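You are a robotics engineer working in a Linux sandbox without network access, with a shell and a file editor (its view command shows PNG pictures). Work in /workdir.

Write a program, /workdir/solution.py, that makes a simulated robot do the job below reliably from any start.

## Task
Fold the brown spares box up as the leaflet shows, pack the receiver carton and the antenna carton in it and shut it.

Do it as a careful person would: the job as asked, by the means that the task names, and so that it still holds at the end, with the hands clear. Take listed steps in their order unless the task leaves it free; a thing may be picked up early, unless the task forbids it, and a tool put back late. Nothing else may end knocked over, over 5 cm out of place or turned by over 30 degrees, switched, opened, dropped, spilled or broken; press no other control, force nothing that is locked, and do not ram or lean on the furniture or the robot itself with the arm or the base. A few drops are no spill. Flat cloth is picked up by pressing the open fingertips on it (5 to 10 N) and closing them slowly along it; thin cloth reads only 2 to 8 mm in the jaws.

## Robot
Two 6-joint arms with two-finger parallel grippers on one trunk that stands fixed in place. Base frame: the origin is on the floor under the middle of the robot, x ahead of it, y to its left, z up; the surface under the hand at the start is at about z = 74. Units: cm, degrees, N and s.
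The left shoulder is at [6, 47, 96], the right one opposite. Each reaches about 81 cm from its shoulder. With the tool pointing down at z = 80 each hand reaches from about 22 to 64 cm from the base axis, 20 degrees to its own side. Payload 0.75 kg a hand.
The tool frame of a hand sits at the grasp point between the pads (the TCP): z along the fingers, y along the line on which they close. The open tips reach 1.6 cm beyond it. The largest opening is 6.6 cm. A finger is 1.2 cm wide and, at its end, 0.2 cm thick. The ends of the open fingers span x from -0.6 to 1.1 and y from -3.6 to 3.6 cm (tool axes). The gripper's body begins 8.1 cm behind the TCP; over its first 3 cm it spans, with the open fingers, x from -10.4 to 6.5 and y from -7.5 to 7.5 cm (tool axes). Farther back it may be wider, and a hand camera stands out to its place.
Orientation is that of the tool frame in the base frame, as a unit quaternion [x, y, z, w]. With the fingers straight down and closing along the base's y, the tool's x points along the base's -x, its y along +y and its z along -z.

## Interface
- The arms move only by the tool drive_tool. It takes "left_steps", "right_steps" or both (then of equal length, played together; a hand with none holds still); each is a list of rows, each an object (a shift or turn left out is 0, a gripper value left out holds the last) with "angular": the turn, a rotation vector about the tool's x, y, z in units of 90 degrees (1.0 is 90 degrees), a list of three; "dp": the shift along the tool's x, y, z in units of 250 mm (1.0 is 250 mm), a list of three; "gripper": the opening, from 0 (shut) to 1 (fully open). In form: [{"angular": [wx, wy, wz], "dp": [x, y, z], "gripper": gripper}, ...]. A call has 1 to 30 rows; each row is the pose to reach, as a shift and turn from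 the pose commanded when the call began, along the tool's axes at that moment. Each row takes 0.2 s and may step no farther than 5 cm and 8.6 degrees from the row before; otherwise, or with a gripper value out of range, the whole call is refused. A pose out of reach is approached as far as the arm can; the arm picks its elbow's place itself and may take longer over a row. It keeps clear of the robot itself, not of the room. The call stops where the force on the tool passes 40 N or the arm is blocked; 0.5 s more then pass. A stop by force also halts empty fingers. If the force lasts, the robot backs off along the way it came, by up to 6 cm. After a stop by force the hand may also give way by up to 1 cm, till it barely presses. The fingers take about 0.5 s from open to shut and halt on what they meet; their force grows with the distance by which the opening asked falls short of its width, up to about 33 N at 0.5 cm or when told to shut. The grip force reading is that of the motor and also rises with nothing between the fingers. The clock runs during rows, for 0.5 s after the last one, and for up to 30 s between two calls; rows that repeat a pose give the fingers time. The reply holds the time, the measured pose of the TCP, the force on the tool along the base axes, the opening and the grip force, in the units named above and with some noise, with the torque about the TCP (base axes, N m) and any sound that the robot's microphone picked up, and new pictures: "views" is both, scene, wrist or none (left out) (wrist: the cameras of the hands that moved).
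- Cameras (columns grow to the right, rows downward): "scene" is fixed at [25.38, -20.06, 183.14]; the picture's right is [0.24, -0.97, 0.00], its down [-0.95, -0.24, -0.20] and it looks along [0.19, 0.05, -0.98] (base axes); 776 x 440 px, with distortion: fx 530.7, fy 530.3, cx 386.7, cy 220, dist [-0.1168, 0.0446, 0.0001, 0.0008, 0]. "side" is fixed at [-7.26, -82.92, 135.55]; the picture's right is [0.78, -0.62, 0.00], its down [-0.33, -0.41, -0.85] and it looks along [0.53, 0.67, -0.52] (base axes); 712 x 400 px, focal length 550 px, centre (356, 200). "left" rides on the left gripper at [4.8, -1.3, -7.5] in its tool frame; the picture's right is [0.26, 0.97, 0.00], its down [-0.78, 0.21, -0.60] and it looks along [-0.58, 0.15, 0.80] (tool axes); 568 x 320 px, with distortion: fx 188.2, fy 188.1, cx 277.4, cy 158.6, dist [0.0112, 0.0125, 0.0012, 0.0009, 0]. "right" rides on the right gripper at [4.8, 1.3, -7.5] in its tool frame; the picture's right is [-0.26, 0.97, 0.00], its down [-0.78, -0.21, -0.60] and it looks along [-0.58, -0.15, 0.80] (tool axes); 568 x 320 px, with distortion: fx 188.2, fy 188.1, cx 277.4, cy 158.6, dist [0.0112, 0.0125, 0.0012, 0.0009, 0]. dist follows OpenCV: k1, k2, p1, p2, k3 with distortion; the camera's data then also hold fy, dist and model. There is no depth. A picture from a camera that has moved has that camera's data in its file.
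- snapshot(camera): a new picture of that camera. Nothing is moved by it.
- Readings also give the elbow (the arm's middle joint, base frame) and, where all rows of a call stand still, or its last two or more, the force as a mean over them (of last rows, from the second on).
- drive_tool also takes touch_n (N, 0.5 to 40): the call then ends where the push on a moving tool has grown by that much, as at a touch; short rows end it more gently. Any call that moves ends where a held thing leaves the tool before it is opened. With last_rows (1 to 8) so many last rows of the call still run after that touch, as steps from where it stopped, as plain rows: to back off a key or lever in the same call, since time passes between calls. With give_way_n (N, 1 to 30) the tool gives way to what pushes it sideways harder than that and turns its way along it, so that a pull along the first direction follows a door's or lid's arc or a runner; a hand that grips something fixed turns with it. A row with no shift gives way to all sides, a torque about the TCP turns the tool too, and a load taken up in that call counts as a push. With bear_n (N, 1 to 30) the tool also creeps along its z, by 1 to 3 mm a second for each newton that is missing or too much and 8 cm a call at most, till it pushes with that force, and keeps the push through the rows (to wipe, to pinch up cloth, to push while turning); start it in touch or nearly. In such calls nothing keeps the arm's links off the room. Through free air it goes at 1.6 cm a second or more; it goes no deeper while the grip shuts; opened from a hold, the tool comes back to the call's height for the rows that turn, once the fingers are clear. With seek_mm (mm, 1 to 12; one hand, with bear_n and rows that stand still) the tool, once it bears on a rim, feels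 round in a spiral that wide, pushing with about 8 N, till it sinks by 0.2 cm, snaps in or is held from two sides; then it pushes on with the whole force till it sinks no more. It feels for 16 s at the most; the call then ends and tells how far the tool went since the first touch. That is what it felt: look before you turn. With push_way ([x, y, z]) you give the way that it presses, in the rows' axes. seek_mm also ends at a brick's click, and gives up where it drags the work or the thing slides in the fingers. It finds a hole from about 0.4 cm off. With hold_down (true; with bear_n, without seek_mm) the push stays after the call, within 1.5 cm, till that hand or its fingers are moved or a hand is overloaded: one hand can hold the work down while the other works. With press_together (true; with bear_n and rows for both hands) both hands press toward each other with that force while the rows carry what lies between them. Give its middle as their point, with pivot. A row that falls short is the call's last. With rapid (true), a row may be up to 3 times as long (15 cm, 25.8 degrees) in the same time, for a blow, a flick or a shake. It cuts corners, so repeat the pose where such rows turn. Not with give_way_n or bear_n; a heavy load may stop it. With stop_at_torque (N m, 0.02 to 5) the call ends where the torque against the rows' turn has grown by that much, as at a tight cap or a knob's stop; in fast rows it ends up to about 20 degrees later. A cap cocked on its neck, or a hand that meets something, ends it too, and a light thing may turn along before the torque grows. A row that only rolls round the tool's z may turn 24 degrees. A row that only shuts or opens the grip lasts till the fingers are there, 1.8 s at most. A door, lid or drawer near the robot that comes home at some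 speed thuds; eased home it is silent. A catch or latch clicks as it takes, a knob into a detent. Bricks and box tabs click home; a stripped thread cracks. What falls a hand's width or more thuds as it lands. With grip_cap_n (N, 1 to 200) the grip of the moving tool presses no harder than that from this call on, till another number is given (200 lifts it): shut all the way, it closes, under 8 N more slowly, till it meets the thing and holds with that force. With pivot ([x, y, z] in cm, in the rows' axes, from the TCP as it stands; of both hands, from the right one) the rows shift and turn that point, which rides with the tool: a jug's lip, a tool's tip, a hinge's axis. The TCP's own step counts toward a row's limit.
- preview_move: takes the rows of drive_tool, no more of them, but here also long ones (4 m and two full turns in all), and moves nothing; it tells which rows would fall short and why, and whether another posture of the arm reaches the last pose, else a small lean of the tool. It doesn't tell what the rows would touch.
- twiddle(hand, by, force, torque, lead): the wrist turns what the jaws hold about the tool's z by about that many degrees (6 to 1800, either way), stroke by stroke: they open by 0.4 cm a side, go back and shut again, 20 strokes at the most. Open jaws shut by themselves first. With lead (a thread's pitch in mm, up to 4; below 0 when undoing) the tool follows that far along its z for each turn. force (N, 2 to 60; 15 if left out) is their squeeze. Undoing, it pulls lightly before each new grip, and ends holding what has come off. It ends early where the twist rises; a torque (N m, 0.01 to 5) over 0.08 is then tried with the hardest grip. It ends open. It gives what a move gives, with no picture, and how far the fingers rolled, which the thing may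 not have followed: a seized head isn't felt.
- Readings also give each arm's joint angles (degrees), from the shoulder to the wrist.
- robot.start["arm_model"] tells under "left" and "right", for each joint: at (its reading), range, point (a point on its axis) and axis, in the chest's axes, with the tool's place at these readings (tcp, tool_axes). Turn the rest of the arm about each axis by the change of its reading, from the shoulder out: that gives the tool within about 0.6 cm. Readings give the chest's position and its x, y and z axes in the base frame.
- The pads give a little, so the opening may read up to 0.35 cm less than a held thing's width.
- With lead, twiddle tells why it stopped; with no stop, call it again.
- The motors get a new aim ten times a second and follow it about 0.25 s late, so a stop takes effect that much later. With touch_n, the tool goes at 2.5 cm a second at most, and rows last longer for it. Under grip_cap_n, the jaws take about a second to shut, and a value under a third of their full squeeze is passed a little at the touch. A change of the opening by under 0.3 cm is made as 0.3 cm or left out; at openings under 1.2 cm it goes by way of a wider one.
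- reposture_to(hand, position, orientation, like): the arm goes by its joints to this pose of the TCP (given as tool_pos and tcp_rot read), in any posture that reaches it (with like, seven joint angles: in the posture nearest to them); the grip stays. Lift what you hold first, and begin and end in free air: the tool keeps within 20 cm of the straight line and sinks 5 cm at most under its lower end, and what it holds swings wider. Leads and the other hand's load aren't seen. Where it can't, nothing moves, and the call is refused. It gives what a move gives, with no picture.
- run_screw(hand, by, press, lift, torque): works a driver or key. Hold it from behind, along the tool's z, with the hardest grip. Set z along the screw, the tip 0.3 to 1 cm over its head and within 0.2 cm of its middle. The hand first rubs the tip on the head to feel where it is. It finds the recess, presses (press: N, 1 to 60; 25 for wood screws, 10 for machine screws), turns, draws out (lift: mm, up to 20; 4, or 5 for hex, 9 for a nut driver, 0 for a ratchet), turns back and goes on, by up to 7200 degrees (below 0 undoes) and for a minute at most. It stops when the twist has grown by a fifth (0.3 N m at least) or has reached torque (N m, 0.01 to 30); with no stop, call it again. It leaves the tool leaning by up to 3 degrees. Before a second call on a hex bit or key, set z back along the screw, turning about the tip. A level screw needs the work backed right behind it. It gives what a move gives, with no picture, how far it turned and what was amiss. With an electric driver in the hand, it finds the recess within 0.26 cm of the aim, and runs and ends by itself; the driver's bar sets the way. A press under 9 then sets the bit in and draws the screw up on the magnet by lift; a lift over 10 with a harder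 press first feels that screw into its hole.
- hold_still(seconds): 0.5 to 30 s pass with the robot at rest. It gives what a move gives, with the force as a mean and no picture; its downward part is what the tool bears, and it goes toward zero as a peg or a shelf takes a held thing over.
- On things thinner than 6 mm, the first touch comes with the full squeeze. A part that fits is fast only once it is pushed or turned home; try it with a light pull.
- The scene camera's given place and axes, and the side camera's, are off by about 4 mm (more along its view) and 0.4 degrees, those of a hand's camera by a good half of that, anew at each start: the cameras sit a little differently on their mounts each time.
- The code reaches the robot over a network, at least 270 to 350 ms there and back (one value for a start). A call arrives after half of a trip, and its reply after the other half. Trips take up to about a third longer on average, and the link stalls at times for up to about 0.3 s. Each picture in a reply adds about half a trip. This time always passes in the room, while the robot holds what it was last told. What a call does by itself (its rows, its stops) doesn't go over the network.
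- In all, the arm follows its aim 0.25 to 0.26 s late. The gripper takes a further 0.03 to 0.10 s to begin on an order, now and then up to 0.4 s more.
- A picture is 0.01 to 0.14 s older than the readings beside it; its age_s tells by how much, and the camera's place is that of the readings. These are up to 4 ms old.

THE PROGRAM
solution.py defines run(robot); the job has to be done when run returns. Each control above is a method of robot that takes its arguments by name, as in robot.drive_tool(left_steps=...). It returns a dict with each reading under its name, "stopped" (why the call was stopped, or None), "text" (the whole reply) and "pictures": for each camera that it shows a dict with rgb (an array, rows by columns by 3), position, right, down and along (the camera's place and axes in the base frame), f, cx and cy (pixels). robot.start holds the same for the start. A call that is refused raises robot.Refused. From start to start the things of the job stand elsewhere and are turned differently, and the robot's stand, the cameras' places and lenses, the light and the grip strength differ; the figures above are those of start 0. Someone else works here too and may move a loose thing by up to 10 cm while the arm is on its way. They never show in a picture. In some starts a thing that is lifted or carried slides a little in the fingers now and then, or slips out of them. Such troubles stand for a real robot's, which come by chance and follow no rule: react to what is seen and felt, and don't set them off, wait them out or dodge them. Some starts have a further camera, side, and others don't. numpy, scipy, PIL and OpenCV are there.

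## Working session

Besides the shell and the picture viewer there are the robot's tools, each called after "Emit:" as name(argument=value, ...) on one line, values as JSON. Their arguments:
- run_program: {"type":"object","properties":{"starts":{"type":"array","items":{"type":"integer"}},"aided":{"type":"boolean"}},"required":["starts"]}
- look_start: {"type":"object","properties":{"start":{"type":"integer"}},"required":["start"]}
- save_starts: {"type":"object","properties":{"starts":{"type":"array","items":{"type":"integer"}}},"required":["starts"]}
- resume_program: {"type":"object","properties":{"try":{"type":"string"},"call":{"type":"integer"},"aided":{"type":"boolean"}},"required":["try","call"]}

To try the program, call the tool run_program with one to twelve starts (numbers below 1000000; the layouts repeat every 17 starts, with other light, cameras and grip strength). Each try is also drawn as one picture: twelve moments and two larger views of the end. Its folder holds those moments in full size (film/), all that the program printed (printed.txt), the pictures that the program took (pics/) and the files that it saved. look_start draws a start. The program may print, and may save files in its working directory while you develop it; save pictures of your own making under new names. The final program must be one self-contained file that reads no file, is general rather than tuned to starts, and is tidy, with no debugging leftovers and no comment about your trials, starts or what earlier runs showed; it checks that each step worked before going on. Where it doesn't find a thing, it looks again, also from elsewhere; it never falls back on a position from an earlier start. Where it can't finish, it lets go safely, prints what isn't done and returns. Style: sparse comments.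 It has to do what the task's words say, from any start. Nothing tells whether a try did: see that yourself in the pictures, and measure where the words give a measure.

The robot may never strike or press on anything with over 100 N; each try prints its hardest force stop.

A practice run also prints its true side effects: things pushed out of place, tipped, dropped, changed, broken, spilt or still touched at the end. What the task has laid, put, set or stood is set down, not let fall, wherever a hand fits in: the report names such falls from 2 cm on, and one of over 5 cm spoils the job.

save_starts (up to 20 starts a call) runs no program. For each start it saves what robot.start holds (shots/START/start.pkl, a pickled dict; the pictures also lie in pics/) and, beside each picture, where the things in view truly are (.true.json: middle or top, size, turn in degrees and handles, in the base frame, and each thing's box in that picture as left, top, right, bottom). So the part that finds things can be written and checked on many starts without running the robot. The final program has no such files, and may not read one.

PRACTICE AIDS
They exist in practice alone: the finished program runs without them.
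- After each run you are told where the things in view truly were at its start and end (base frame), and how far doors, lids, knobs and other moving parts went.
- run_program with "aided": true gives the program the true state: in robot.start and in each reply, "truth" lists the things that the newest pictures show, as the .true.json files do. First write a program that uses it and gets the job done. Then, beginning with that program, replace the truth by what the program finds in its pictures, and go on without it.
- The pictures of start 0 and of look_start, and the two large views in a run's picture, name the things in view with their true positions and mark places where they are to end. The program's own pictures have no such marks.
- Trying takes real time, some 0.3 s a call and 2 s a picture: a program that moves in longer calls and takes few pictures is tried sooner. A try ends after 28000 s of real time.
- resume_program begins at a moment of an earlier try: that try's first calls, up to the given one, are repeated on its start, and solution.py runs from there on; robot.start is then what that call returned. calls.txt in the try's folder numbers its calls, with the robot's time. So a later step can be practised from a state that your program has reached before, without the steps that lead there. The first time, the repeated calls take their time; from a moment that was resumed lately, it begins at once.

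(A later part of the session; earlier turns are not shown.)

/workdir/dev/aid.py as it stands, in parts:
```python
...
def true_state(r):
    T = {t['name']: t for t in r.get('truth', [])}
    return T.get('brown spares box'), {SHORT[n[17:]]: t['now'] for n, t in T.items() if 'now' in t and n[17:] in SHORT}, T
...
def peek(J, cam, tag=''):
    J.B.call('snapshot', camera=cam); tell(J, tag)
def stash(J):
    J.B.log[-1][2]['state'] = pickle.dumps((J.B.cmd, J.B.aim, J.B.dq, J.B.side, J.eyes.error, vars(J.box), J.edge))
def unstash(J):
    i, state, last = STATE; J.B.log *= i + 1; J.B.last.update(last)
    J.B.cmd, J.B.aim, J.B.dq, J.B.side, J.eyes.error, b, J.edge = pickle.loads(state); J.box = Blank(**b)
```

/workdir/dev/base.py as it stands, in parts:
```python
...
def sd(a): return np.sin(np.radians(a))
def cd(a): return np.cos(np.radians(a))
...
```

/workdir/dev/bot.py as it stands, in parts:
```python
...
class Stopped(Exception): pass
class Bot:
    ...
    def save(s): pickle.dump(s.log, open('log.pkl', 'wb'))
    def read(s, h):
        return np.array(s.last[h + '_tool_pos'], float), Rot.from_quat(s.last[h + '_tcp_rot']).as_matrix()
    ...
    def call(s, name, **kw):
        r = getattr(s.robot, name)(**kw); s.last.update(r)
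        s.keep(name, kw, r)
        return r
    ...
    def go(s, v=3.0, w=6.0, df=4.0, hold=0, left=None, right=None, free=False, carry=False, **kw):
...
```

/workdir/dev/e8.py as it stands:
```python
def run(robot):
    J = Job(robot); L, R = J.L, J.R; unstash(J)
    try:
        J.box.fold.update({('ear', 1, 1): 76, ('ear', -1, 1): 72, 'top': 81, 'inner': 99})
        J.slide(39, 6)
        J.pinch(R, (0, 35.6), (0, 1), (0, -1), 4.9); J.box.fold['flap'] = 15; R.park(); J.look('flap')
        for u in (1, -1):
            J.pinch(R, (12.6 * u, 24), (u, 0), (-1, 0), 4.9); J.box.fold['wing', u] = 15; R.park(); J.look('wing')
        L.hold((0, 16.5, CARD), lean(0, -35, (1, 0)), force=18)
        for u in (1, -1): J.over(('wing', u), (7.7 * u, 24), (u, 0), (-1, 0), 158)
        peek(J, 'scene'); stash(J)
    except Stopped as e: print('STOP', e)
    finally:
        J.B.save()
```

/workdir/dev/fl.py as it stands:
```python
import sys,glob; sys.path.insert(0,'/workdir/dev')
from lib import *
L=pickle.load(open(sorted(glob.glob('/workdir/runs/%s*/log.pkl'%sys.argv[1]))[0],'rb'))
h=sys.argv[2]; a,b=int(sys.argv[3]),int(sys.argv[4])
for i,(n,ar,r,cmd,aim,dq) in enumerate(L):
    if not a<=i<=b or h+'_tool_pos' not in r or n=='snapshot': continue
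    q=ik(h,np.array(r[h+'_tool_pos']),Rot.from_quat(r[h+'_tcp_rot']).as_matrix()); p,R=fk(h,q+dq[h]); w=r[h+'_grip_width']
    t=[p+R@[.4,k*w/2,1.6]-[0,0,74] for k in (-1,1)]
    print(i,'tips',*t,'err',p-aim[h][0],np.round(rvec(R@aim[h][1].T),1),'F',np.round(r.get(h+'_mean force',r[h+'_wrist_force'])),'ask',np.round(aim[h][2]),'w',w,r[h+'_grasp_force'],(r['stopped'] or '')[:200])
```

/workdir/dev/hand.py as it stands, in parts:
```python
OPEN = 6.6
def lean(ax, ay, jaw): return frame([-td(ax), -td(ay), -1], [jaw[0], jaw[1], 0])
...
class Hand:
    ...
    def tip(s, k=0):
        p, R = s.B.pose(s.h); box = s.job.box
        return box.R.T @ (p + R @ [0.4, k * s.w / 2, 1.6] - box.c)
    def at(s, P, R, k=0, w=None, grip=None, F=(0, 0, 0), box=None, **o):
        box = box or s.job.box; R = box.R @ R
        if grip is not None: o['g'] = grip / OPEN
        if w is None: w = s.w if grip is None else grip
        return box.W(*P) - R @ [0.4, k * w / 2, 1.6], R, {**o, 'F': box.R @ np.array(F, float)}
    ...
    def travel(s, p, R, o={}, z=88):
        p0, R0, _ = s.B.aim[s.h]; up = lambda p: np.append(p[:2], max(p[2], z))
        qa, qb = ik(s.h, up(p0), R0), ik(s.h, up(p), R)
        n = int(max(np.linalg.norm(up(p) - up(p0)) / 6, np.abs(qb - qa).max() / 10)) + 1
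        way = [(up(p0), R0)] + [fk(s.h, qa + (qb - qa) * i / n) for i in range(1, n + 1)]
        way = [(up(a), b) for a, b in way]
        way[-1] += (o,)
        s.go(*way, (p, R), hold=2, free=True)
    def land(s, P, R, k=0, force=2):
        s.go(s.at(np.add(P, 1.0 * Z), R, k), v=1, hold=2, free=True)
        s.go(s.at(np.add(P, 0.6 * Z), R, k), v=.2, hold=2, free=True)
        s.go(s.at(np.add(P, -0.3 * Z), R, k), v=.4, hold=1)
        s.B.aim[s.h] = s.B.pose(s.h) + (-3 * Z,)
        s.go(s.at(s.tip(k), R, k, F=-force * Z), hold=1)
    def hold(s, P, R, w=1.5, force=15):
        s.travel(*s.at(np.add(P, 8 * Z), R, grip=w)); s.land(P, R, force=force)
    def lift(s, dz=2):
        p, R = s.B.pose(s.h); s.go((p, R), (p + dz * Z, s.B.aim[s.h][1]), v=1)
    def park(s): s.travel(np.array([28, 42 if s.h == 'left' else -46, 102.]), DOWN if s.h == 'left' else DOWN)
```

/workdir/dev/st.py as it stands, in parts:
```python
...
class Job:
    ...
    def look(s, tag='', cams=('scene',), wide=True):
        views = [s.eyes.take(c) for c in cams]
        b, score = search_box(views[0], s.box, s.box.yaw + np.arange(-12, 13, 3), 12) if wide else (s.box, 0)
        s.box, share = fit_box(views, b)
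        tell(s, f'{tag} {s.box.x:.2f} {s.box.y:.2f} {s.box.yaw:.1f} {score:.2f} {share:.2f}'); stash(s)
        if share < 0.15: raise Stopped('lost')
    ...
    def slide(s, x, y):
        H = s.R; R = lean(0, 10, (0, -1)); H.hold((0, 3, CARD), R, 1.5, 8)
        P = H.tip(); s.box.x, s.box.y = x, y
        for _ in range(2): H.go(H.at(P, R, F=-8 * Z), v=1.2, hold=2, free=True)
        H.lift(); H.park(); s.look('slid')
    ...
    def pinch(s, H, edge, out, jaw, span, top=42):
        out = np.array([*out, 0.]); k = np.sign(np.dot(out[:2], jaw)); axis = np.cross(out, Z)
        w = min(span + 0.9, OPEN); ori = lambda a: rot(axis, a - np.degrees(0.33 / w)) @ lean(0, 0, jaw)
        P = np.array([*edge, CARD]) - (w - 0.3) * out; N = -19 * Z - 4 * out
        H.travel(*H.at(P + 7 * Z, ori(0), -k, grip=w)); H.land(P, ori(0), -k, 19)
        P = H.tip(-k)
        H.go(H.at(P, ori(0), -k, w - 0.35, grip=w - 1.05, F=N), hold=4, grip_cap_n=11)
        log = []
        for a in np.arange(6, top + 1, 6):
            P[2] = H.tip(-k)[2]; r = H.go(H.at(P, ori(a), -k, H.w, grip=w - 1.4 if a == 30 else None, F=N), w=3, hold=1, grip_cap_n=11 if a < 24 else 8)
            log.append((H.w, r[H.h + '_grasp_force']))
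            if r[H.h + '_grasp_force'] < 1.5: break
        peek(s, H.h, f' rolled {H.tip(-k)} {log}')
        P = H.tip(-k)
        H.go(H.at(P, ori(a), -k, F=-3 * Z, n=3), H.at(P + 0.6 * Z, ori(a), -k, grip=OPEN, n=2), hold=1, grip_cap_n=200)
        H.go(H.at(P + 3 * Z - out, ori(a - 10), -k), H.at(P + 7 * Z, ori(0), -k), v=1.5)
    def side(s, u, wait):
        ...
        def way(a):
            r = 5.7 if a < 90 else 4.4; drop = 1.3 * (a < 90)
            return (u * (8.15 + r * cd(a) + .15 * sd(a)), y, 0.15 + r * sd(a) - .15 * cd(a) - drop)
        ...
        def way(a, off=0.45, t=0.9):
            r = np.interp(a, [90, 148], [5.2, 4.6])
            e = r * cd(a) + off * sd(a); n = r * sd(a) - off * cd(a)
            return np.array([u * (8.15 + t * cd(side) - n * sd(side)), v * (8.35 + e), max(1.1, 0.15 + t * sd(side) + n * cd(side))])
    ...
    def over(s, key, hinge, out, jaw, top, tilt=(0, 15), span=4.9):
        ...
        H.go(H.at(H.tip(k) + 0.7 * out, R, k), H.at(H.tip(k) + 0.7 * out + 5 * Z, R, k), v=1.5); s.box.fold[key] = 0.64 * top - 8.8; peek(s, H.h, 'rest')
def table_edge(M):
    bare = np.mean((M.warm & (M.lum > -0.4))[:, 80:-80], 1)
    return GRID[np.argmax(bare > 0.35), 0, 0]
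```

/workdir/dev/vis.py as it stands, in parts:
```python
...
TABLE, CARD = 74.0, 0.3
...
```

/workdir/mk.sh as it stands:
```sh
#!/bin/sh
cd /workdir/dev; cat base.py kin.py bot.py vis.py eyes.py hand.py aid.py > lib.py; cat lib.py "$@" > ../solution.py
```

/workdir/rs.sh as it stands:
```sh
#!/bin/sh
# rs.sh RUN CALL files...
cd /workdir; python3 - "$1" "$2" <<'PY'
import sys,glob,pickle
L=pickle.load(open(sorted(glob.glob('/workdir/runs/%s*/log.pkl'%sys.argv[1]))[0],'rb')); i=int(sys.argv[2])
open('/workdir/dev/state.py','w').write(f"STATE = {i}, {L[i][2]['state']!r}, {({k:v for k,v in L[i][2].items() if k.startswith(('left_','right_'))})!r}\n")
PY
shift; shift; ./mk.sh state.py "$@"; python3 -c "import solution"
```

```bash
cd /workdir; python3 dev/fl.py 036 right 355 372
```

```text
356 tips [ 37.91 -30.26   6.83] [ 38.18 -24.48   7.17] err [-0.15  0.08 -0.14] [0.2 0.6 0.1] F [1. 0. 3.] ask [0. 0. 0.] w 5.79 0.1 
357 tips [ 37.99 -30.4    0.95] [ 38.26 -24.63   1.27] err [-0.08 -0.06 -0.03] [-0.1  0.3  0. ] F [ 1. -0.  2.] ask [0. 0. 0.] w 5.79 0.0 
358 tips [ 38.07 -30.31   0.59] [ 38.35 -24.53   0.92] err [-0.01  0.03  0.02] [ 0.  -0.2 -0.1] F [ 1. -0.  3.] ask [0. 0. 0.] w 5.79 0.1 
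359 tips [ 38.08 -30.29  -0.05] [ 38.36 -24.5    0.29] err [-0.    0.05  0.29] [ 0.2 -0.1 -0.1] F [-1. -1. 10.] ask [0. 0. 0.] w 5.81 0.3 
360 tips [ 38.08 -30.32  -0.06] [ 38.31 -24.6    0.23] err [-0.04 -0.05 -0.04] [-0.3 -0.2  0.4] F [ 0. -1. 20.] ask [  0.   0. -19.] w 5.73 0.1 
361 tips [ 38.05 -30.26  -0.07] [ 38.28 -24.86   0.21] err [-0.01 -0.24 -0.01] [-0.3  0.1  0.3] F [-3. -7. 24.] ask [  0.   4. -19.] w 5.41 9.1 
362 tips [ 38.05 -30.2    0.5 ] [ 38.28 -24.83   0.22] err [-0.01 -0.21  0.02] [-0.3  0.2  0.2] F [ -7. -10.  24.] ask [  0.   4. -19.] w 5.38 10.4 
363 tips [ 38.04 -30.1    1.04] [ 38.27 -24.82   0.22] err [-0.02 -0.2   0.  ] [-0.1  0.3  0.2] F [ -8. -10.  24.] ask [  0.   4. -19.] w 5.34 9.3 
364 tips [ 38.07 -29.91   1.65] [ 38.28 -24.81   0.25] err [-0.01 -0.16  0.05] [-0.6  0.3  0.3] F [ -8. -10.  23.] ask [  0.   4. -19.] w 5.3 11.1 
365 tips [ 38.07 -29.74   2.15] [ 38.27 -24.84   0.25] err [-0.02 -0.2   0.01] [-0.4  0.3  0.3] F [-7. -9. 24.] ask [  0.   4. -19.] w 5.26 7.9 
366 tips [ 38.1  -29.43   2.64] [ 38.29 -24.81   0.26] err [ 0.   -0.17  0.  ] [-0.5  0.3  0.2] F [-7. -9. 25.] ask [  0.   4. -19.] w 5.2 6.1 
367 tips [ 38.1  -29.12   3.11] [ 38.28 -24.83   0.29] err [-0.01 -0.18  0.03] [-0.5  0.4  0.1] F [ -9. -11.  26.] ask [  0.   4. -19.] w 5.14 6.8 
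368 tips [ 38.11 -28.72   3.5 ] [ 38.27 -24.81   0.29] err [-0.02 -0.15 -0.02] [-0.6  0.3  0.2] F [ -9. -10.  24.] ask [  0.   4. -19.] w 5.07 7.5 
370 tips [ 38.22 -28.32   3.3 ] [ 38.35 -24.96   0.51] err [ 0.13  0.76 -1.06] [-0.8 -0.   0.7] F [2. 3. 2.] ask [0. 0. 0.] w 4.37 8.4 stopped in row 2 (right hand): the force on the tool passed its limit at 40 N (the readings are from after the stop); the commanded pose is now the measured one
```

```bash
cd /workdir; python3 - <<'E'
s=open('dev/st.py').read()
s=s.replace("H.go(H.at(P, ori(a), -k, F=-3 * Z, n=3), H.at(P + 0.6 * Z, ori(a), -k, grip=OPEN, n=2), hold=1, grip_cap_n=200)\n        H.go(H.at(P + 3 * Z - out, ori(a - 10), -k), H.at(P + 7 * Z, ori(0), -k), v=1.5)",
"H.go(H.at(P, ori(a), -k, F=-3 * Z, n=3), H.at(P + 0.6 * Z, ori(a), -k, grip=OPEN, n=2), hold=1)\n        H.go(H.at(P + 3 * Z - out, ori(a - 10), -k), H.at(P + 7 * Z, ori(0), -k), v=1.5, grip_cap_n=200)")
open('dev/st.py','w').write(s)
s=open('dev/e8.py').read()
s=s.replace("        J.slide(39, 6)\n","")
open('dev/e8.py','w').write(s)
E
./rs.sh 036 355 st.py e8.py
```

```text
(no output)
```

Emit:
resume_program(try="runs/036_start10", call=355, aided=true)

```text
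start 10: the program ran to its end; ended at 1031 s after 89 calls; force stops 0; side effects: spares box lid is still touched; picture: runs/037_start10/film.png
truly, at the start (base frame, cm): brown spares box middle [40.5, 1.8, 74.1], turned 164.0 degrees; receiver carton middle [33.3, 29.1, 74.8], turned -5.0 degrees; brown spares box inside top [40.5, 1.6, 74.3], turned 164.0 degrees; antenna carton middle [49.5, 30.0, 74.8], turned -103.0 degrees; brown spares box back wall middle [37.4, -9.3, 74.1], turned to -0.0 degrees (shut 90.0, open 0.0); brown spares box right back ear middle [26.9, -6.0, 74.1], turned to 0.0 degrees (shut 90.0, open 0.0); brown spares box right side middle [29.9, 4.8, 74.1], turned to -0.0 degrees (shut 90.0, open 0.0); brown spares box left back ear middle [48.0, -12.1, 74.1], turned to 0.0 degrees (shut 90.0, open 0.0); brown spares box left side middle [51.1, -1.3, 74.1], turned to -0.0 degrees (shut 90.0, open 0.0); brown spares box lid middle [34.3, -19.9, 74.1], turned to 0.0 degrees (shut 90.0, open 0.0); brown spares box right lid wing middle [24.7, -17.5, 74.1], turned to 0.0 degrees (shut 90.0, open 0.0); brown spares box front wall middle [43.7, 12.8, 74.1], turned to -0.0 degrees (shut 90.0, open 0.0); brown spares box right front ear middle [33.1, 15.6, 74.1], turned to -0.0 degrees (shut 90.0, open 0.0); brown spares box wall top middle [44.6, 15.9, 74.1], turned to -0.0 degrees (shut 90.0, open 0.0); brown spares box left lid wing middle [43.8, -23.0, 74.1], turned to 0.0 degrees (shut 90.0, open 0.0); brown spares box left front ear middle [54.2, 9.5, 74.1], turned to -0.0 degrees (shut 90.0, open 0.0)
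truly, at the end (base frame, cm): brown spares box middle [40.5, 5.6, 74.2], turned 176.0 degrees; receiver carton middle [33.3, 29.1, 74.8], turned -5.0 degrees; brown spares box inside top [40.5, 5.4, 74.3], turned 176.0 degrees; antenna carton middle [49.5, 30.0, 74.8], turned -103.0 degrees; brown spares box back wall middle [39.7, -5.9, 74.1], turned to -0.1 degrees (shut 90.0, open 0.0); brown spares box lid middle [39.0, -16.9, 74.1], turned to 0.1 degrees (shut 90.0, open 0.0); brown spares box left lid wing middle [46.6, -17.7, 76.4], turned to 90.0 degrees (shut 90.0, open 0.0); brown spares box left back ear middle [45.3, -3.9, 77.1], turned to 73.3 degrees (shut 90.0, open 0.0); brown spares box right back ear middle [34.5, -3.0, 77.1], turned to 75.6 degrees (shut 90.0, open 0.0); brown spares box right lid wing middle [31.2, -16.7, 76.4], turned to 88.1 degrees (shut 90.0, open 0.0); brown spares box lid flap middle [38.3, -27.2, 75.0], turned to 20.6 degrees (shut 90.0, open 0.0); brown spares box right side middle [32.3, 6.2, 77.0], turned to 88.7 degrees (shut 90.0, open 0.0); brown spares box left side middle [48.7, 5.1, 77.0], turned to 88.7 degrees (shut 90.0, open 0.0); brown spares box inner wall middle [41.1, 13.6, 77.1], turned to 98.5 degrees (shut 90.0, open 0.0); brown spares box front wall middle [41.1, 14.3, 77.0], turned to 89.6 degrees (shut 90.0, open 0.0); brown spares box wall top middle [41.1, 14.0, 79.9], turned to 80.7 degrees (shut 90.0, open 0.0)
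truly, parts that move: brown spares box back wall turns from 90 (shut) to 0 (open) degrees: -0 at the start, -0.1 to 0.1 on the way, -0.1 at the end; brown spares box right back ear turns from 90 (shut) to 0 (open) degrees: 0 at the start, 0 to 75.7 on the way, 75.6 at the end; brown spares box right side turns from 90 (shut) to 0 (open) degrees: -0 at the start, -0 to 88.7 on the way, 88.7 at the end; brown spares box left back ear turns from 90 (shut) to 0 (open) degrees: 0 at the start, 0 to 73.3 on the way, 73.3 at the end; brown spares box left side turns from 90 (shut) to 0 (open) degrees: -0 at the start, -0 to 88.7 on the way, 88.7 at the end; brown spares box lid turns from 90 (shut) to 0 (open) degrees: 0 at the start, -0.2 to 0.1 on the way, 0.1 at the end; brown spares box right lid wing turns from 90 (shut) to 0 (open) degrees: 0 at the start, 0 to 157 on the way, 88.1 at the end; brown spares box front wall turns from 90 (shut) to 0 (open) degrees: -0 at the start, -0 to 89.6 on the way, 89.6 at the end
[369]  rolled [ 0.13 30.34  0.31] [(5.31, 10.0), (5.3, 11.0), (5.25, 10.2), (5.2, 8.4), (5.15, 7.0), (5.1, 6.1), (5.04, 7.0)] | 39.9 5.4 177.0  fla=47 EFb=71 ENb=76 SF=89 SN=89 top=81 inn=99
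[373] flap 40.00 5.55 177.3 0.61 0.71 | 40.1 5.6 177.0  fla=21 top=81 fro=90 inn=99 SN=89
[388]  rolled [ 7.47 24.13  0.32] [(4.99, 7.8), (4.98, 6.9), (4.94, 6.4), (4.93, 4.9), (4.9, 7.5), (4.85, 6.5), (4.82, 8.1)] | 40.1 5.7 177.0  WN=45 fla=21 ENb=76 EFb=71 SN=89 SF=89 inn=99 top=81 fro=90
[393] wing 40.45 5.81 177.3 0.61 0.63 | 40.6 5.9 177.0  fla=21 top=81 fro=90 WN=20 inn=98 SN=89
  [406] NOTE ['right hand out of reach, approached as far as the arm can: row 3 (row 3: joint 6 at its end (1 is at the shoulder); short by 0.2 cm and 3.0 degrees)']
[407]  rolled [-7.68 24.06  0.32] [(5.23, 10.3), (5.22, 9.5), (5.17, 10.2), (5.14, 7.2), (5.09, 5.7), (4.32, 0.1)] | 40.5 5.9 177.0  WF=13 fla=21 EFb=71 WN=20 ENb=76 SF=89 SN=89 inn=98 top=81
[412] wing 40.24 5.77 176.1 0.61 0.58 | 40.4 6.0 176.0  fla=21 top=81 fro=90 inn=98 WN=20 SN=89 WF=13
[424] carry [ 0.   -0.04 -0.04] | 40.5 5.7 176.0  WN=54 EFb=73 ENb=76 fla=21 WF=13 SN=89 SF=89 inn=98 fro=90 top=81
[428] over [ 0.12 -0.3   0.  ] | 40.5 5.7 177.0  WN=157 EFb=73 ENb=76 fla=21 WF=13 SN=89 SF=89 inn=98 fro=90 top=81
[431] rest | 40.5 5.7 177.0  EFb=73 WN=88 ENb=76 fla=21 WF=13 SN=89 SF=89 inn=98 fro=90 top=81
[436] carry [-0.52  0.26  0.15] | 40.5 5.6 176.0  WF=55 EFb=73 ENb=76 WN=88 fla=21 SN=89 SF=89 inn=98 fro=90 top=81
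[440] over [-0.01 -0.01 -0.03] | 40.5 5.6 176.0  WF=161 EFb=73 ENb=76 fla=21 WN=88 SN=89 SF=89 inn=98 fro=90 top=81
[443] rest | 40.5 5.6 176.0  WF=90 EFb=73 ENb=76 WN=88 fla=21 SN=89 SF=89 inn=98 fro=90 top=81
[444]  | 40.5 5.6 176.0  WF=90 EFb=73 ENb=76 WN=88 fla=21 SN=89 SF=89 inn=98 fro=90 top=81
```

```bash
cd /workdir
python3 - <<'E'
s=open('dev/st.py').read()
b=s.index('def table_edge')
s=s[:b]+'''    def cover(s, a, b=0, d=16.34, c=0, r=0):
        P = np.array([0, 8.65, 0.15])
        for length, t in ((5.71, a), (d, a + b), (r, a + b + c), (0.15, a + b + c - 90)): P += length * np.array([0, cd(t), sd(t)])
        return P
    def steady(s):
        s.L.hold((0, -8.3, 6.0), lean(0, -45, (0, -1)), 0, 10)
    def back(s):
        H = s.R; R = lean(0, 50, (0, -1)); k = 1; way = s.cover
        H.travel(*H.at((0, 37, 7), R, k, grip=0)); H.go(H.at((0, 37, 0.7), R, k), v=1.5, hold=2, free=True)
        H.go(H.at((0, 34, 0.7), R, k), *[H.at(way(a, 3, c=22, r=3), R, k) for a in (8, 16, 24, 32)], v=1.2, hold=1, free=True); peek(s, 'scene', 'lift')
        H.go(*[H.at(way(a, 3, c=22, r=3), R, k) for a in range(40, 97, 8)], v=2, hold=1, free=True); peek(s, 'scene', 'up')
        H.go(*[H.at(way(a, 3, c=22, r=3), R, k) for a in range(88, 23, -8)], v=2.5, hold=1, free=True); peek(s, 'scene', 'rest')
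        P = H.tip(k); H.go(H.at(P + 5 * Y, R, k), H.at(P + 5 * Y + 12 * Z, R, k))
        R = lean(0, 0, (0, -1)); inside = lambda a: way(a, 0, 8) + 0.3 * Z
        H.go(H.at(inside(45) + 14 * Z, R), H.at(inside(45) + 4 * Z, R), *[H.at(inside(a), R) for a in (45, 30, 15, 6)], v=2, hold=1, free=True)
        H.land(inside(0), R, force=6); peek(s, 'scene', 'flat')
        H.lift(12); peek(s, 'scene', 'rest'); stash(s)
'''+s[b:]
open('dev/st.py','w').write(s)
open('dev/e8.py','w').write('''def run(robot):
    J = Job(robot); L, R = J.L, J.R; unstash(J)
    try:
        L.lift(12); L.park(); R.park(); J.look()
        J.steady(); J.back(); R.park(); L.lift(5)
        L.hold((0, 16.5, CARD), lean(0, -30, (-1, 0)), force=18); peek(J, 'scene', 'held'); stash(J)
        J.over('flap', (0, 30.7), (0, 1), (0, -1), 105, (0, 0))
        L.lift(12); R.park(); J.steady(); peek(J, 'scene'); stash(J)
    except Stopped as e: print('STOP', e)
    finally:
        J.B.save()
''')
E
./rs.sh 037 444 st.py e8.py
```

```text
(no output)
```

Emit:
resume_program(try="runs/037_start10", call=444, aided=true)

```text
start 10: the program ran to its end; ended at 1170 s after 57 calls; force stops 0; side effects: spares box roll is still touched; picture: runs/038_start10/film.png
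truly, at the start (base frame, cm): brown spares box middle [40.5, 1.8, 74.1], turned 164.0 degrees; receiver carton middle [33.3, 29.1, 74.8], turned -5.0 degrees; brown spares box inside top [40.5, 1.6, 74.3], turned 164.0 degrees; antenna carton middle [49.5, 30.0, 74.8], turned -103.0 degrees; brown spares box back wall middle [37.4, -9.3, 74.1], turned to -0.0 degrees (shut 90.0, open 0.0); brown spares box right back ear middle [26.9, -6.0, 74.1], turned to 0.0 degrees (shut 90.0, open 0.0); brown spares box right side middle [29.9, 4.8, 74.1], turned to -0.0 degrees (shut 90.0, open 0.0); brown spares box left back ear middle [48.0, -12.1, 74.1], turned to 0.0 degrees (shut 90.0, open 0.0); brown spares box left side middle [51.1, -1.3, 74.1], turned to -0.0 degrees (shut 90.0, open 0.0); brown spares box lid middle [34.3, -19.9, 74.1], turned to 0.0 degrees (shut 90.0, open 0.0); brown spares box right lid wing middle [24.7, -17.5, 74.1], turned to 0.0 degrees (shut 90.0, open 0.0); brown spares box front wall middle [43.7, 12.8, 74.1], turned to -0.0 degrees (shut 90.0, open 0.0); brown spares box right front ear middle [33.1, 15.6, 74.1], turned to -0.0 degrees (shut 90.0, open 0.0); brown spares box wall top middle [44.6, 15.9, 74.1], turned to -0.0 degrees (shut 90.0, open 0.0); brown spares box left lid wing middle [43.8, -23.0, 74.1], turned to 0.0 degrees (shut 90.0, open 0.0); brown spares box left front ear middle [54.2, 9.5, 74.1], turned to -0.0 degrees (shut 90.0, open 0.0)
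truly, at the end (base frame, cm): brown spares box middle [40.7, 5.4, 74.1], turned 175.0 degrees; receiver carton middle [33.3, 29.1, 74.8], turned -5.0 degrees; brown spares box inside top [40.6, 5.3, 74.3], turned 175.0 degrees; antenna carton middle [49.5, 30.0, 74.8], turned -103.0 degrees; brown spares box wall top middle [41.3, 13.7, 79.9], turned to 81.9 degrees (shut 90.0, open 0.0); brown spares box front wall middle [41.4, 14.1, 77.0], turned to 90.3 degrees (shut 90.0, open 0.0); brown spares box inner wall middle [41.3, 13.3, 77.1], turned to 97.3 degrees (shut 90.0, open 0.0); brown spares box left side middle [48.8, 4.8, 77.0], turned to 88.8 degrees (shut 90.0, open 0.0); brown spares box right side middle [32.5, 6.1, 77.0], turned to 88.8 degrees (shut 90.0, open 0.0); brown spares box left back ear middle [45.3, -4.0, 77.1], turned to 75.1 degrees (shut 90.0, open 0.0); brown spares box right back ear middle [34.6, -3.1, 77.1], turned to 75.6 degrees (shut 90.0, open 0.0); brown spares box back wall middle [39.7, -6.1, 74.1], turned to -0.0 degrees (shut 90.0, open 0.0); brown spares box lid middle [38.8, -17.0, 74.8], turned to 4.4 degrees (shut 90.0, open 0.0); brown spares box lid flap middle [38.1, -26.2, 77.5], turned to 56.6 degrees (shut 90.0, open 0.0); brown spares box left lid wing middle [46.5, -17.8, 77.0], turned to 89.9 degrees (shut 90.0, open 0.0); brown spares box right lid wing middle [31.1, -16.5, 77.0], turned to 88.0 degrees (shut 90.0, open 0.0)
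truly, parts that move: brown spares box back wall turns from 90 (shut) to 0 (open) degrees: -0 at the start, -2.2 to 13.4 on the way, -0 at the end; brown spares box right back ear turns from 90 (shut) to 0 (open) degrees: 0 at the start, 0 to 75.7 on the way, 75.6 at the end; brown spares box right side turns from 90 (shut) to 0 (open) degrees: -0 at the start, -0 to 88.8 on the way, 88.8 at the end; brown spares box left back ear turns from 90 (shut) to 0 (open) degrees: 0 at the start, 0 to 75.1 on the way, 75.1 at the end; brown spares box left side turns from 90 (shut) to 0 (open) degrees: -0 at the start, -0 to 88.8 on the way, 88.8 at the end; brown spares box lid turns from 90 (shut) to 0 (open) degrees: 0 at the start, 0 to 23.2 on the way, 4.4 at the end; brown spares box right lid wing turns from 90 (shut) to 0 (open) degrees: 0 at the start, 0 to 157 on the way, 88 at the end; brown spares box front wall turns from 90 (shut) to 0 (open) degrees: -0 at the start, -0 to 90.5 on the way, 90.3 at the end
[450]  40.39 5.48 176.0 0.56 0.75 | 40.5 5.7 176.0  fla=21 top=81 WN=88 fro=90 inn=98 WF=90 SN=89
[459] lift | 40.6 5.5 175.0  top=81 fla=30 fro=90 inn=98 SF=89 SN=89 lid=23 WF=90 WN=88 EFb=75 ENb=76 bac=13
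[461] up | 40.6 5.5 175.0  top=82 fro=90 inn=98 SF=89 SN=89 EFb=75 ENb=76 WF=90 WN=88 lid=10 fla=21
[463] rest | 40.6 5.5 175.0  top=82 fro=90 inn=98 fla=21 SF=89 SN=89 lid=10 WF=90 WN=88 EFb=75 ENb=76
[470] flat | 40.6 5.5 175.0  top=82 fro=90 inn=98 WF=90 WN=88 fla=21 SF=89 SN=89 EFb=75 ENb=76
[472] rest | 40.6 5.5 175.0  top=82 fro=90 inn=98 lid=4 SF=89 WF=90 SN=89 WN=88 fla=21 EFb=75 ENb=76
[481] held | 40.6 5.3 175.0 t1 bac=-2 lid=2 EFb=75 ENb=76 WF=90 WN=88 fla=21 SF=89 SN=89 inn=97 top=82 fro=90
[486] carry [-0.01 -0.34  0.03] | 40.6 5.3 175.0 t1 fla=65 bac=-2 lid=2 EFb=75 ENb=76 WF=90 WN=88 SF=89 SN=89 inn=97 top=82 fro=90
[490] over [-0.1   0.17 -0.05] | 40.6 5.4 175.0 t1 fla=104 bac=-2 lid=2 WF=90 EFb=75 ENb=76 WN=88 SF=89 SN=89 inn=97 top=82 fro=90
[493] rest | 40.6 5.4 175.0 t1 bac=-2 lid=2 fla=57 EFb=75 ENb=76 WF=90 WN=88 SF=89 SN=89 inn=97 top=82 fro=90
[501]  | 40.7 5.4 175.0  top=82 fro=90 inn=97 SF=89 SN=89 EFb=75 ENb=76 lid=4 fla=57 WF=90 WN=88
```

```bash
cd /workdir
python3 - <<'E'
s=open('dev/st.py').read()
b=s.index('def table_edge')
s=s[:b]+'''    def rear(s):
        H = s.R; R = lean(0, 50, (0, -1)); k = 1; way = s.cover
        def lid(t, d): return way(min(12, 0.3 * t), t - min(12, 0.3 * t), d)
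        H.travel(*H.at((0, 36, 7), R, k, grip=0)); H.go(H.at((0, 36, 0.7), R, k), v=1.5, hold=2, free=True)
        H.go(H.at((0, 29.5, 0.7), R, k), *[H.at(lid(t, 14.5), R, k) for t in (8, 16, 24, 32)], v=1.2, hold=1, free=True); peek(s, 'scene', 'lift')
        H.go(*[H.at(lid(t, 14.5), R, k) for t in range(40, 81, 8)], v=2, hold=1, free=True); peek(s, 'scene', 'up')
        H.go(H.at(lid(80, 1.5), R, k), v=1.5, hold=1, free=True); peek(s, 'scene', 'down')
        for a in (35, 60, 75, 89):
            H.go(*[H.at(way(t, 45, 1.2), R, k) for t in (a - 10, a)], v=1, hold=1, free=True); peek(s, 'scene', f'back {a}')
        stash(s)
    def cup(s, phi, d=3.8):
        P = s.cover(89, 91 - phi, d)
        return s.R.at(P, lean(0, 50, (0, -1)), 1, grip=min((8.9 - P[1]) / cd(50), OPEN))
    def tuck(s):
        L, R = s.L, s.R; jaw = (0, -1)
        R.go(s.cup(42, 2), s.cup(38), s.cup(31), v=.5, hold=2, free=True); peek(s, 'scene', 'cup')
        L.lift(1); L.go(L.at((0, -13.5, 7.8), lean(0, -45, jaw)), v=1.5)
        R.go(s.cup(23), v=.3, hold=2, free=True); peek(s, 'scene', 'cup')
        T = lean(0, 18, jaw); L.go(L.at((0, -13, 7.8), T), hold=2, free=True); peek(s, 'left', 'horn')
        L.go(L.at((0, -9.5, 7.2), T), v=.6, hold=1); peek(s, 'scene', 'horn')
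        L.go(L.at((0, -7.4, 6.6), T, F=2 * Y), v=.5, hold=2); peek(s, 'scene', f'horn {L.tip()}')
        R.go(s.cup(16), v=.2, hold=2); peek(s, 'scene', 'in')
        s.B.go(left=[L.at((0, -8.2, 6.6), T, n=5)], right=[s.cup(11)], v=.2, hold=2); peek(s, 'scene', 'in')
        L.go(L.at((0, -10, 7), T), L.at((0, -10, 14), lean(0, -15, jaw)), v=1.5)
        L.land((0, -6, 7.5), lean(0, -15, jaw)); L.go(L.at((0, -6.3, 5.9), lean(0, -15, jaw), F=-3 * Z), v=.3, hold=3); peek(s, 'scene', f'shut {L.tip()}')
        R.go(R.at(R.tip() + [0, 3, 4], lean(0, 50, jaw), grip=OPEN)); R.park(); peek(s, 'scene', 'shut'); stash(s)
        L.lift(5); L.park(); peek(s, 'scene', 'free'); s.B.call('hold_still', seconds=20); peek(s, 'scene', 'free')
'''+s[b:]
s=s.replace("        L.land((0, -6, 7.5), lean(0, -15, jaw)); L.go(","        L.go(L.at((0, -6, 11), lean(0, -15, jaw)), hold=1, free=True); L.go(")
open('dev/st.py','w').write(s)
open('dev/e8.py','w').write('''def run(robot):
    J = Job(robot); L, R = J.L, J.R; unstash(J)
    try:
        J.box.x, J.box.y, J.box.yaw = 40.65, 5.4, 175.2
        J.rear(); J.tuck()
    except Stopped as e: print('STOP', e)
    finally:
        J.B.save()
''')
E
./rs.sh 038 501 st.py e8.py
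```

```text
(no output)
```

Emit:
resume_program(try="runs/038_start10", call=501, aided=true)

```text
start 10: the program ran to its end; ended at 1268 s after 44 calls; force stops 0; side effects: none; picture: runs/039_start10/film.png
truly, at the start (base frame, cm): brown spares box middle [40.5, 1.8, 74.1], turned 164.0 degrees; receiver carton middle [33.3, 29.1, 74.8], turned -5.0 degrees; brown spares box inside top [40.5, 1.6, 74.3], turned 164.0 degrees; antenna carton middle [49.5, 30.0, 74.8], turned -103.0 degrees; brown spares box back wall middle [37.4, -9.3, 74.1], turned to -0.0 degrees (shut 90.0, open 0.0); brown spares box right back ear middle [26.9, -6.0, 74.1], turned to 0.0 degrees (shut 90.0, open 0.0); brown spares box right side middle [29.9, 4.8, 74.1], turned to -0.0 degrees (shut 90.0, open 0.0); brown spares box left back ear middle [48.0, -12.1, 74.1], turned to 0.0 degrees (shut 90.0, open 0.0); brown spares box left side middle [51.1, -1.3, 74.1], turned to -0.0 degrees (shut 90.0, open 0.0); brown spares box lid middle [34.3, -19.9, 74.1], turned to 0.0 degrees (shut 90.0, open 0.0); brown spares box right lid wing middle [24.7, -17.5, 74.1], turned to 0.0 degrees (shut 90.0, open 0.0); brown spares box front wall middle [43.7, 12.8, 74.1], turned to -0.0 degrees (shut 90.0, open 0.0); brown spares box right front ear middle [33.1, 15.6, 74.1], turned to -0.0 degrees (shut 90.0, open 0.0); brown spares box wall top middle [44.6, 15.9, 74.1], turned to -0.0 degrees (shut 90.0, open 0.0); brown spares box left lid wing middle [43.8, -23.0, 74.1], turned to 0.0 degrees (shut 90.0, open 0.0); brown spares box left front ear middle [54.2, 9.5, 74.1], turned to -0.0 degrees (shut 90.0, open 0.0)
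truly, at the end (base frame, cm): brown spares box middle [43.2, 19.8, 74.1], turned 171.0 degrees; receiver carton middle [33.1, 31.7, 74.8], turned 14.0 degrees; brown spares box inside top [43.2, 19.6, 74.3], turned 171.0 degrees; antenna carton middle [50.0, 33.7, 74.8], turned -99.0 degrees; brown spares box right front ear middle [39.3, 28.8, 77.1], turned to 89.6 degrees (shut 90.0, open 0.0); brown spares box wall top middle [44.5, 28.0, 79.9], turned to 85.3 degrees (shut 90.0, open 0.0); brown spares box front wall middle [44.6, 28.3, 77.0], turned to 89.5 degrees (shut 90.0, open 0.0); brown spares box inner wall middle [44.5, 27.6, 77.1], turned to 94.0 degrees (shut 90.0, open 0.0); brown spares box right side middle [35.1, 21.0, 77.0], turned to 88.9 degrees (shut 90.0, open 0.0); orange t-shirt middle [48.4, -67.2, 78.0], its own corners (two of the hem, then the upper outer ends) [[49.3, -55.4, 74.2], [50.2, -68.3, 74.2], [38.0, -57.1, 74.2], [55.4, -59.9, 74.1]], the middle of its top edge [46.0, -80.5, 74.5], 13% lying open; grey cell spacer middle [54.0, 48.5, 75.0], turned -90.0 degrees; brown spares box right back ear middle [36.6, 11.7, 77.1], turned to 77.4 degrees (shut 90.0, open 0.0); brown spares box left side middle [51.4, 18.5, 77.0], turned to 88.9 degrees (shut 90.0, open 0.0); brown spares box lid flap middle [39.3, -5.8, 87.7], turned to 55.6 degrees (shut 90.0, open 0.0); blue pack lid middle [62.7, 48.5, 75.7], turned -90.0 degrees; brown spares box left back ear middle [47.1, 10.2, 77.1], turned to 78.8 degrees (shut 90.0, open 0.0)
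truly, parts that move: brown spares box back wall turns from 90 (shut) to 0 (open) degrees: -0 at the start, -2.2 to 16.3 on the way, 1 at the end; brown spares box right back ear turns from 90 (shut) to 0 (open) degrees: 0 at the start, 0 to 77.5 on the way, 77.4 at the end; brown spares box right side turns from 90 (shut) to 0 (open) degrees: -0 at the start, -0 to 88.9 on the way, 88.9 at the end; brown spares box left back ear turns from 90 (shut) to 0 (open) degrees: 0 at the start, 0 to 96.3 on the way, 78.8 at the end; brown spares box left side turns from 90 (shut) to 0 (open) degrees: -0 at the start, -0 to 89 on the way, 88.9 at the end; brown spares box lid turns from 90 (shut) to 0 (open) degrees: 0 at the start, 0 to 89.3 on the way, 42 at the end; brown spares box right lid wing turns from 90 (shut) to 0 (open) degrees: 0 at the start, 0 to 88.1 on the way, 81.2 at the end; brown spares box front wall turns from 90 (shut) to 0 (open) degrees: -0 at the start, -0 to 90.6 on the way, 89.5 at the end
[505] lift | 40.7 5.5 176.0  top=82 fla=57 fro=90 inn=97 lid=32 WF=90 WN=88 SF=89 SN=89 bac=3 EFb=75 ENb=76
[507] up | 40.7 5.5 176.0  top=82 fla=56 fro=90 inn=97 lid=66 WN=88 WF=90 SF=89 SN=89 bac=13 ENb=76 EFb=75
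[509] down | 40.7 5.5 176.0  top=82 fro=90 inn=97 lid=73 bac=7 EFb=75 ENb=76 WF=90 WN=88 SF=89 SN=89 fla=56
[511] back 35 | 40.7 5.5 176.0 t1 top=82 fro=90 inn=97 lid=74 bac=14 EFb=75 ENb=76 WF=90 WN=88 SF=89 SN=89 fla=56
[513] back 60 | 40.9 5.8 176.0  top=83 lid=89 fro=90 inn=96 bac=15 WF=90 EFb=86 ENb=76 WN=85 fla=56 SF=89 SN=89
[515] back 75 | 41.7 7.1 176.0  top=84 lid=89 fro=91 inn=95 bac=16 WF=90 EFb=96 ENb=77 WN=82 fla=56 SF=89 SN=89
[517] back 89 | 42.4 19.1 167.0  lid=58 ENb=78 WN=81 EFb=79 fla=56 SN=89 bac=4 WF=90 SF=89 inn=94 top=85 fro=90
[519] cup | 43.2 19.6 171.0  lid=56 ENb=78 SN=89 EFb=79 bac=4 WF=90 fla=56 WN=81 SF=89 inn=94 top=85 fro=90
[523] cup | 43.2 19.6 171.0  lid=56 SN=89 top=85 WF=90 inn=94 fla=56 WN=81 fro=90 SF=89 ENb=77 EFb=79 bac=4
[525] horn | 43.2 19.6 171.0  lid=56 WF=90 SN=89 ENb=77 WN=81 fla=56 EFb=79 top=85 SF=89 inn=94 bac=4 fro=90
[527] horn | 43.2 19.6 171.0  lid=56 ENb=77 EFb=79 WF=90 bac=4 WN=81 fla=56 SN=89 SF=89 top=85 inn=94 fro=90
[529] horn [ 0.3  -6.85  6.57] | 43.2 19.6 171.0  lid=56 ENb=77 EFb=79 bac=4 WF=90 WN=81 fla=56 SN=89 SF=89 top=85 inn=94 fro=90
[531] in | 43.2 19.7 171.0  lid=55 ENb=77 EFb=79 bac=4 WF=90 WN=81 fla=56 SN=89 SF=89 top=85 inn=94 fro=90
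[533] in | 43.2 19.7 171.0  lid=54 ENb=77 EFb=79 bac=4 WF=90 WN=81 fla=56 SN=89 SF=89 top=85 inn=94 fro=90
[537] shut [ 0.28 -6.4   5.5 ] | 43.3 19.7 171.0  lid=54 ENb=77 EFb=79 bac=4 WF=90 WN=81 fla=56 SN=89 SF=89 top=85 inn=94 fro=90
[540] shut | 43.2 19.8 171.0  ENb=77 EFb=79 SN=89 SF=89 lid=42 WN=81 WF=90 top=85 inn=94 fro=90 ENf=90
[543] free | 43.2 19.8 171.0  ENf=90 top=85 fro=90 inn=94 SN=89 ENb=77 SF=89 fla=56 EFb=79
[545] free | 43.2 19.8 171.0  ENf=90 top=85 fro=90 inn=94 SN=89 ENb=77 SF=89 fla=56 EFb=79
```

```bash
cd /workdir
python3 - <<'E'
s=open('dev/st.py').read()
a=s.index("        H.go(H.at(lid(80, 1.5), R, k)"); b=s.index("        stash(s)\n    def cup")
s=s[:a]+'''        H.go(H.at(lid(76, 2.5), R, k), H.at((0, 14.9, 0.55), R, k), v=1.5, hold=1, free=True); peek(s, 'scene', 'down')
        H.go(H.at((0, 13.5, 0.55), R, k), v=.5, hold=1); peek(s, 'scene', f'under {H.tip(k)}')
        for a in (25, 45, 60, 75, 89):
            H.go(*[H.at(way(t, 0, -0.9), R, k) for t in (a - 8, a)], v=.7, hold=1, free=a > 40); peek(s, 'scene', f'back {a} {H.tip(k) - way(a, 0, -0.9)}')
            if true_state(s.B.last)[1].get('back', 90) < a - 15: raise Stopped('back')
        H.go(H.at(way(89, 0, 0), R, k), H.at(way(89, 30, 0.6), R, k), v=.5)
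'''+s[b:]
s=s.replace("range(40, 81, 8)], v=2, hold=1, free=True); peek(s, 'scene', 'up')\n        H.go(H.at(lid(76","range(40, 73, 8)], v=2, hold=1, free=True); peek(s, 'scene', 'up')\n        H.go(H.at(lid(76")
s=s.replace("R.go(s.cup(42, 2), s.cup(38), s.cup(31), v=.5","R.go(s.cup(50, 1.5), s.cup(45, 2.8), s.cup(40), s.cup(31), v=.5")
open('dev/st.py','w').write(s)
E
./rs.sh 038 501 st.py e8.py
```

```text
(no output)
```

Emit:
resume_program(try="runs/038_start10", call=501, aided=true)

```text
start 10: the program ran to its end; ended at 1196 s after 14 calls; force stops 0; side effects: spares box roll is still touched; spares box lid is still touched; picture: runs/040_start10/film.png
truly, at the start (base frame, cm): brown spares box middle [40.5, 1.8, 74.1], turned 164.0 degrees; receiver carton middle [33.3, 29.1, 74.8], turned -5.0 degrees; brown spares box inside top [40.5, 1.6, 74.3], turned 164.0 degrees; antenna carton middle [49.5, 30.0, 74.8], turned -103.0 degrees; brown spares box back wall middle [37.4, -9.3, 74.1], turned to -0.0 degrees (shut 90.0, open 0.0); brown spares box right back ear middle [26.9, -6.0, 74.1], turned to 0.0 degrees (shut 90.0, open 0.0); brown spares box right side middle [29.9, 4.8, 74.1], turned to -0.0 degrees (shut 90.0, open 0.0); brown spares box left back ear middle [48.0, -12.1, 74.1], turned to 0.0 degrees (shut 90.0, open 0.0); brown spares box left side middle [51.1, -1.3, 74.1], turned to -0.0 degrees (shut 90.0, open 0.0); brown spares box lid middle [34.3, -19.9, 74.1], turned to 0.0 degrees (shut 90.0, open 0.0); brown spares box right lid wing middle [24.7, -17.5, 74.1], turned to 0.0 degrees (shut 90.0, open 0.0); brown spares box front wall middle [43.7, 12.8, 74.1], turned to -0.0 degrees (shut 90.0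, open 0.0); brown spares box right front ear middle [33.1, 15.6, 74.1], turned to -0.0 degrees (shut 90.0, open 0.0); brown spares box wall top middle [44.6, 15.9, 74.1], turned to -0.0 degrees (shut 90.0, open 0.0); brown spares box left lid wing middle [43.8, -23.0, 74.1], turned to 0.0 degrees (shut 90.0, open 0.0); brown spares box left front ear middle [54.2, 9.5, 74.1], turned to -0.0 degrees (shut 90.0, open 0.0)
truly, at the end (base frame, cm): brown spares box middle [41.0, 5.6, 74.4], turned 177.0 degrees; receiver carton middle [33.3, 29.1, 74.8], turned -5.0 degrees; brown spares box inside top [41.0, 5.5, 74.6], turned 177.0 degrees; antenna carton middle [49.5, 30.0, 74.8], turned -103.0 degrees; brown spares box wall top middle [41.5, 14.1, 79.9], turned to 82.2 degrees (shut 90.0, open 0.0); brown spares box back wall middle [40.4, -5.7, 75.5], turned to 14.0 degrees (shut 90.0, open 0.0); brown spares box front wall middle [41.5, 14.4, 77.0], turned to 90.5 degrees (shut 90.0, open 0.0); brown spares box inner wall middle [41.4, 13.6, 77.1], turned to 97.0 degrees (shut 90.0, open 0.0); brown spares box lid middle [40.1, -9.6, 84.4], turned to 66.4 degrees (shut 90.0, open 0.0); brown spares box left back ear middle [45.9, -3.6, 77.6], turned to 75.5 degrees (shut 90.0, open 0.0); brown spares box right back ear middle [35.1, -3.0, 77.6], turned to 75.7 degrees (shut 90.0, open 0.0); brown spares box left lid wing middle [48.0, -7.8, 85.0], turned to 89.9 degrees (shut 90.0, open 0.0); brown spares box right lid wing middle [32.5, -7.0, 85.0], turned to 88.0 degrees (shut 90.0, open 0.0); brown spares box left side middle [49.2, 5.3, 77.3], turned to 88.8 degrees (shut 90.0, open 0.0); brown spares box right side middle [32.8, 6.2, 77.3], turned to 88.9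 degrees (shut 90.0, open 0.0); brown spares box lid flap middle [40.2, -8.9, 94.0], turned to 55.3 degrees (shut 90.0, open 0.0)
truly, parts that move: brown spares box back wall turns from 90 (shut) to 0 (open) degrees: -0 at the start, -0 to 14 on the way, 14 at the end; brown spares box right back ear turns from 90 (shut) to 0 (open) degrees: 0 at the start, 0 to 75.7 on the way, 75.7 at the end; brown spares box right side turns from 90 (shut) to 0 (open) degrees: -0 at the start, -0 to 88.9 on the way, 88.9 at the end; brown spares box left back ear turns from 90 (shut) to 0 (open) degrees: 0 at the start, 0 to 75.5 on the way, 75.5 at the end; brown spares box left side turns from 90 (shut) to 0 (open) degrees: -0 at the start, -0 to 88.9 on the way, 88.8 at the end; brown spares box lid turns from 90 (shut) to 0 (open) degrees: 0 at the start, 0 to 77.8 on the way, 66.4 at the end; brown spares box right lid wing turns from 90 (shut) to 0 (open) degrees: 0 at the start, 0 to 88 on the way, 88 at the end; brown spares box front wall turns from 90 (shut) to 0 (open) degrees: -0 at the start, -0 to 90.5 on the way, 90.5 at the end
[505] lift | 40.7 5.5 176.0  top=82 fla=57 fro=90 inn=97 lid=32 WF=90 WN=88 SF=89 SN=89 bac=3 EFb=75 ENb=76
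[507] up | 40.7 5.5 176.0  top=82 fla=56 fro=90 inn=97 lid=58 WN=88 WF=90 SF=89 SN=89 bac=13 ENb=76 EFb=75
[509] down | 40.7 5.5 176.0  top=82 fro=90 inn=97 bac=7 lid=72 EFb=75 ENb=76 WF=90 WN=88 SF=89 SN=89 fla=55
[511] under [-0.26 14.21  0.14] | 40.8 5.5 176.0  top=82 bac=3 fro=90 inn=97 lid=78 EFb=75 ENb=76 WF=90 WN=88 SF=89 SN=89 fla=55
[513] back 25 [-0.28  1.03 -0.99] | 40.8 5.5 176.0  top=82 bac=13 fro=90 inn=97 lid=70 EFb=75 ENb=76 WF=90 WN=88 SF=89 SN=89 fla=55
[515] back 45 [-0.57  1.8  -1.65] | 41.0 5.6 177.0 t2 top=82 bac=14 fro=90 inn=97 lid=66 EFb=75 ENb=76 WF=90 WN=88 SF=89 SN=89 fla=55
STOP back
```

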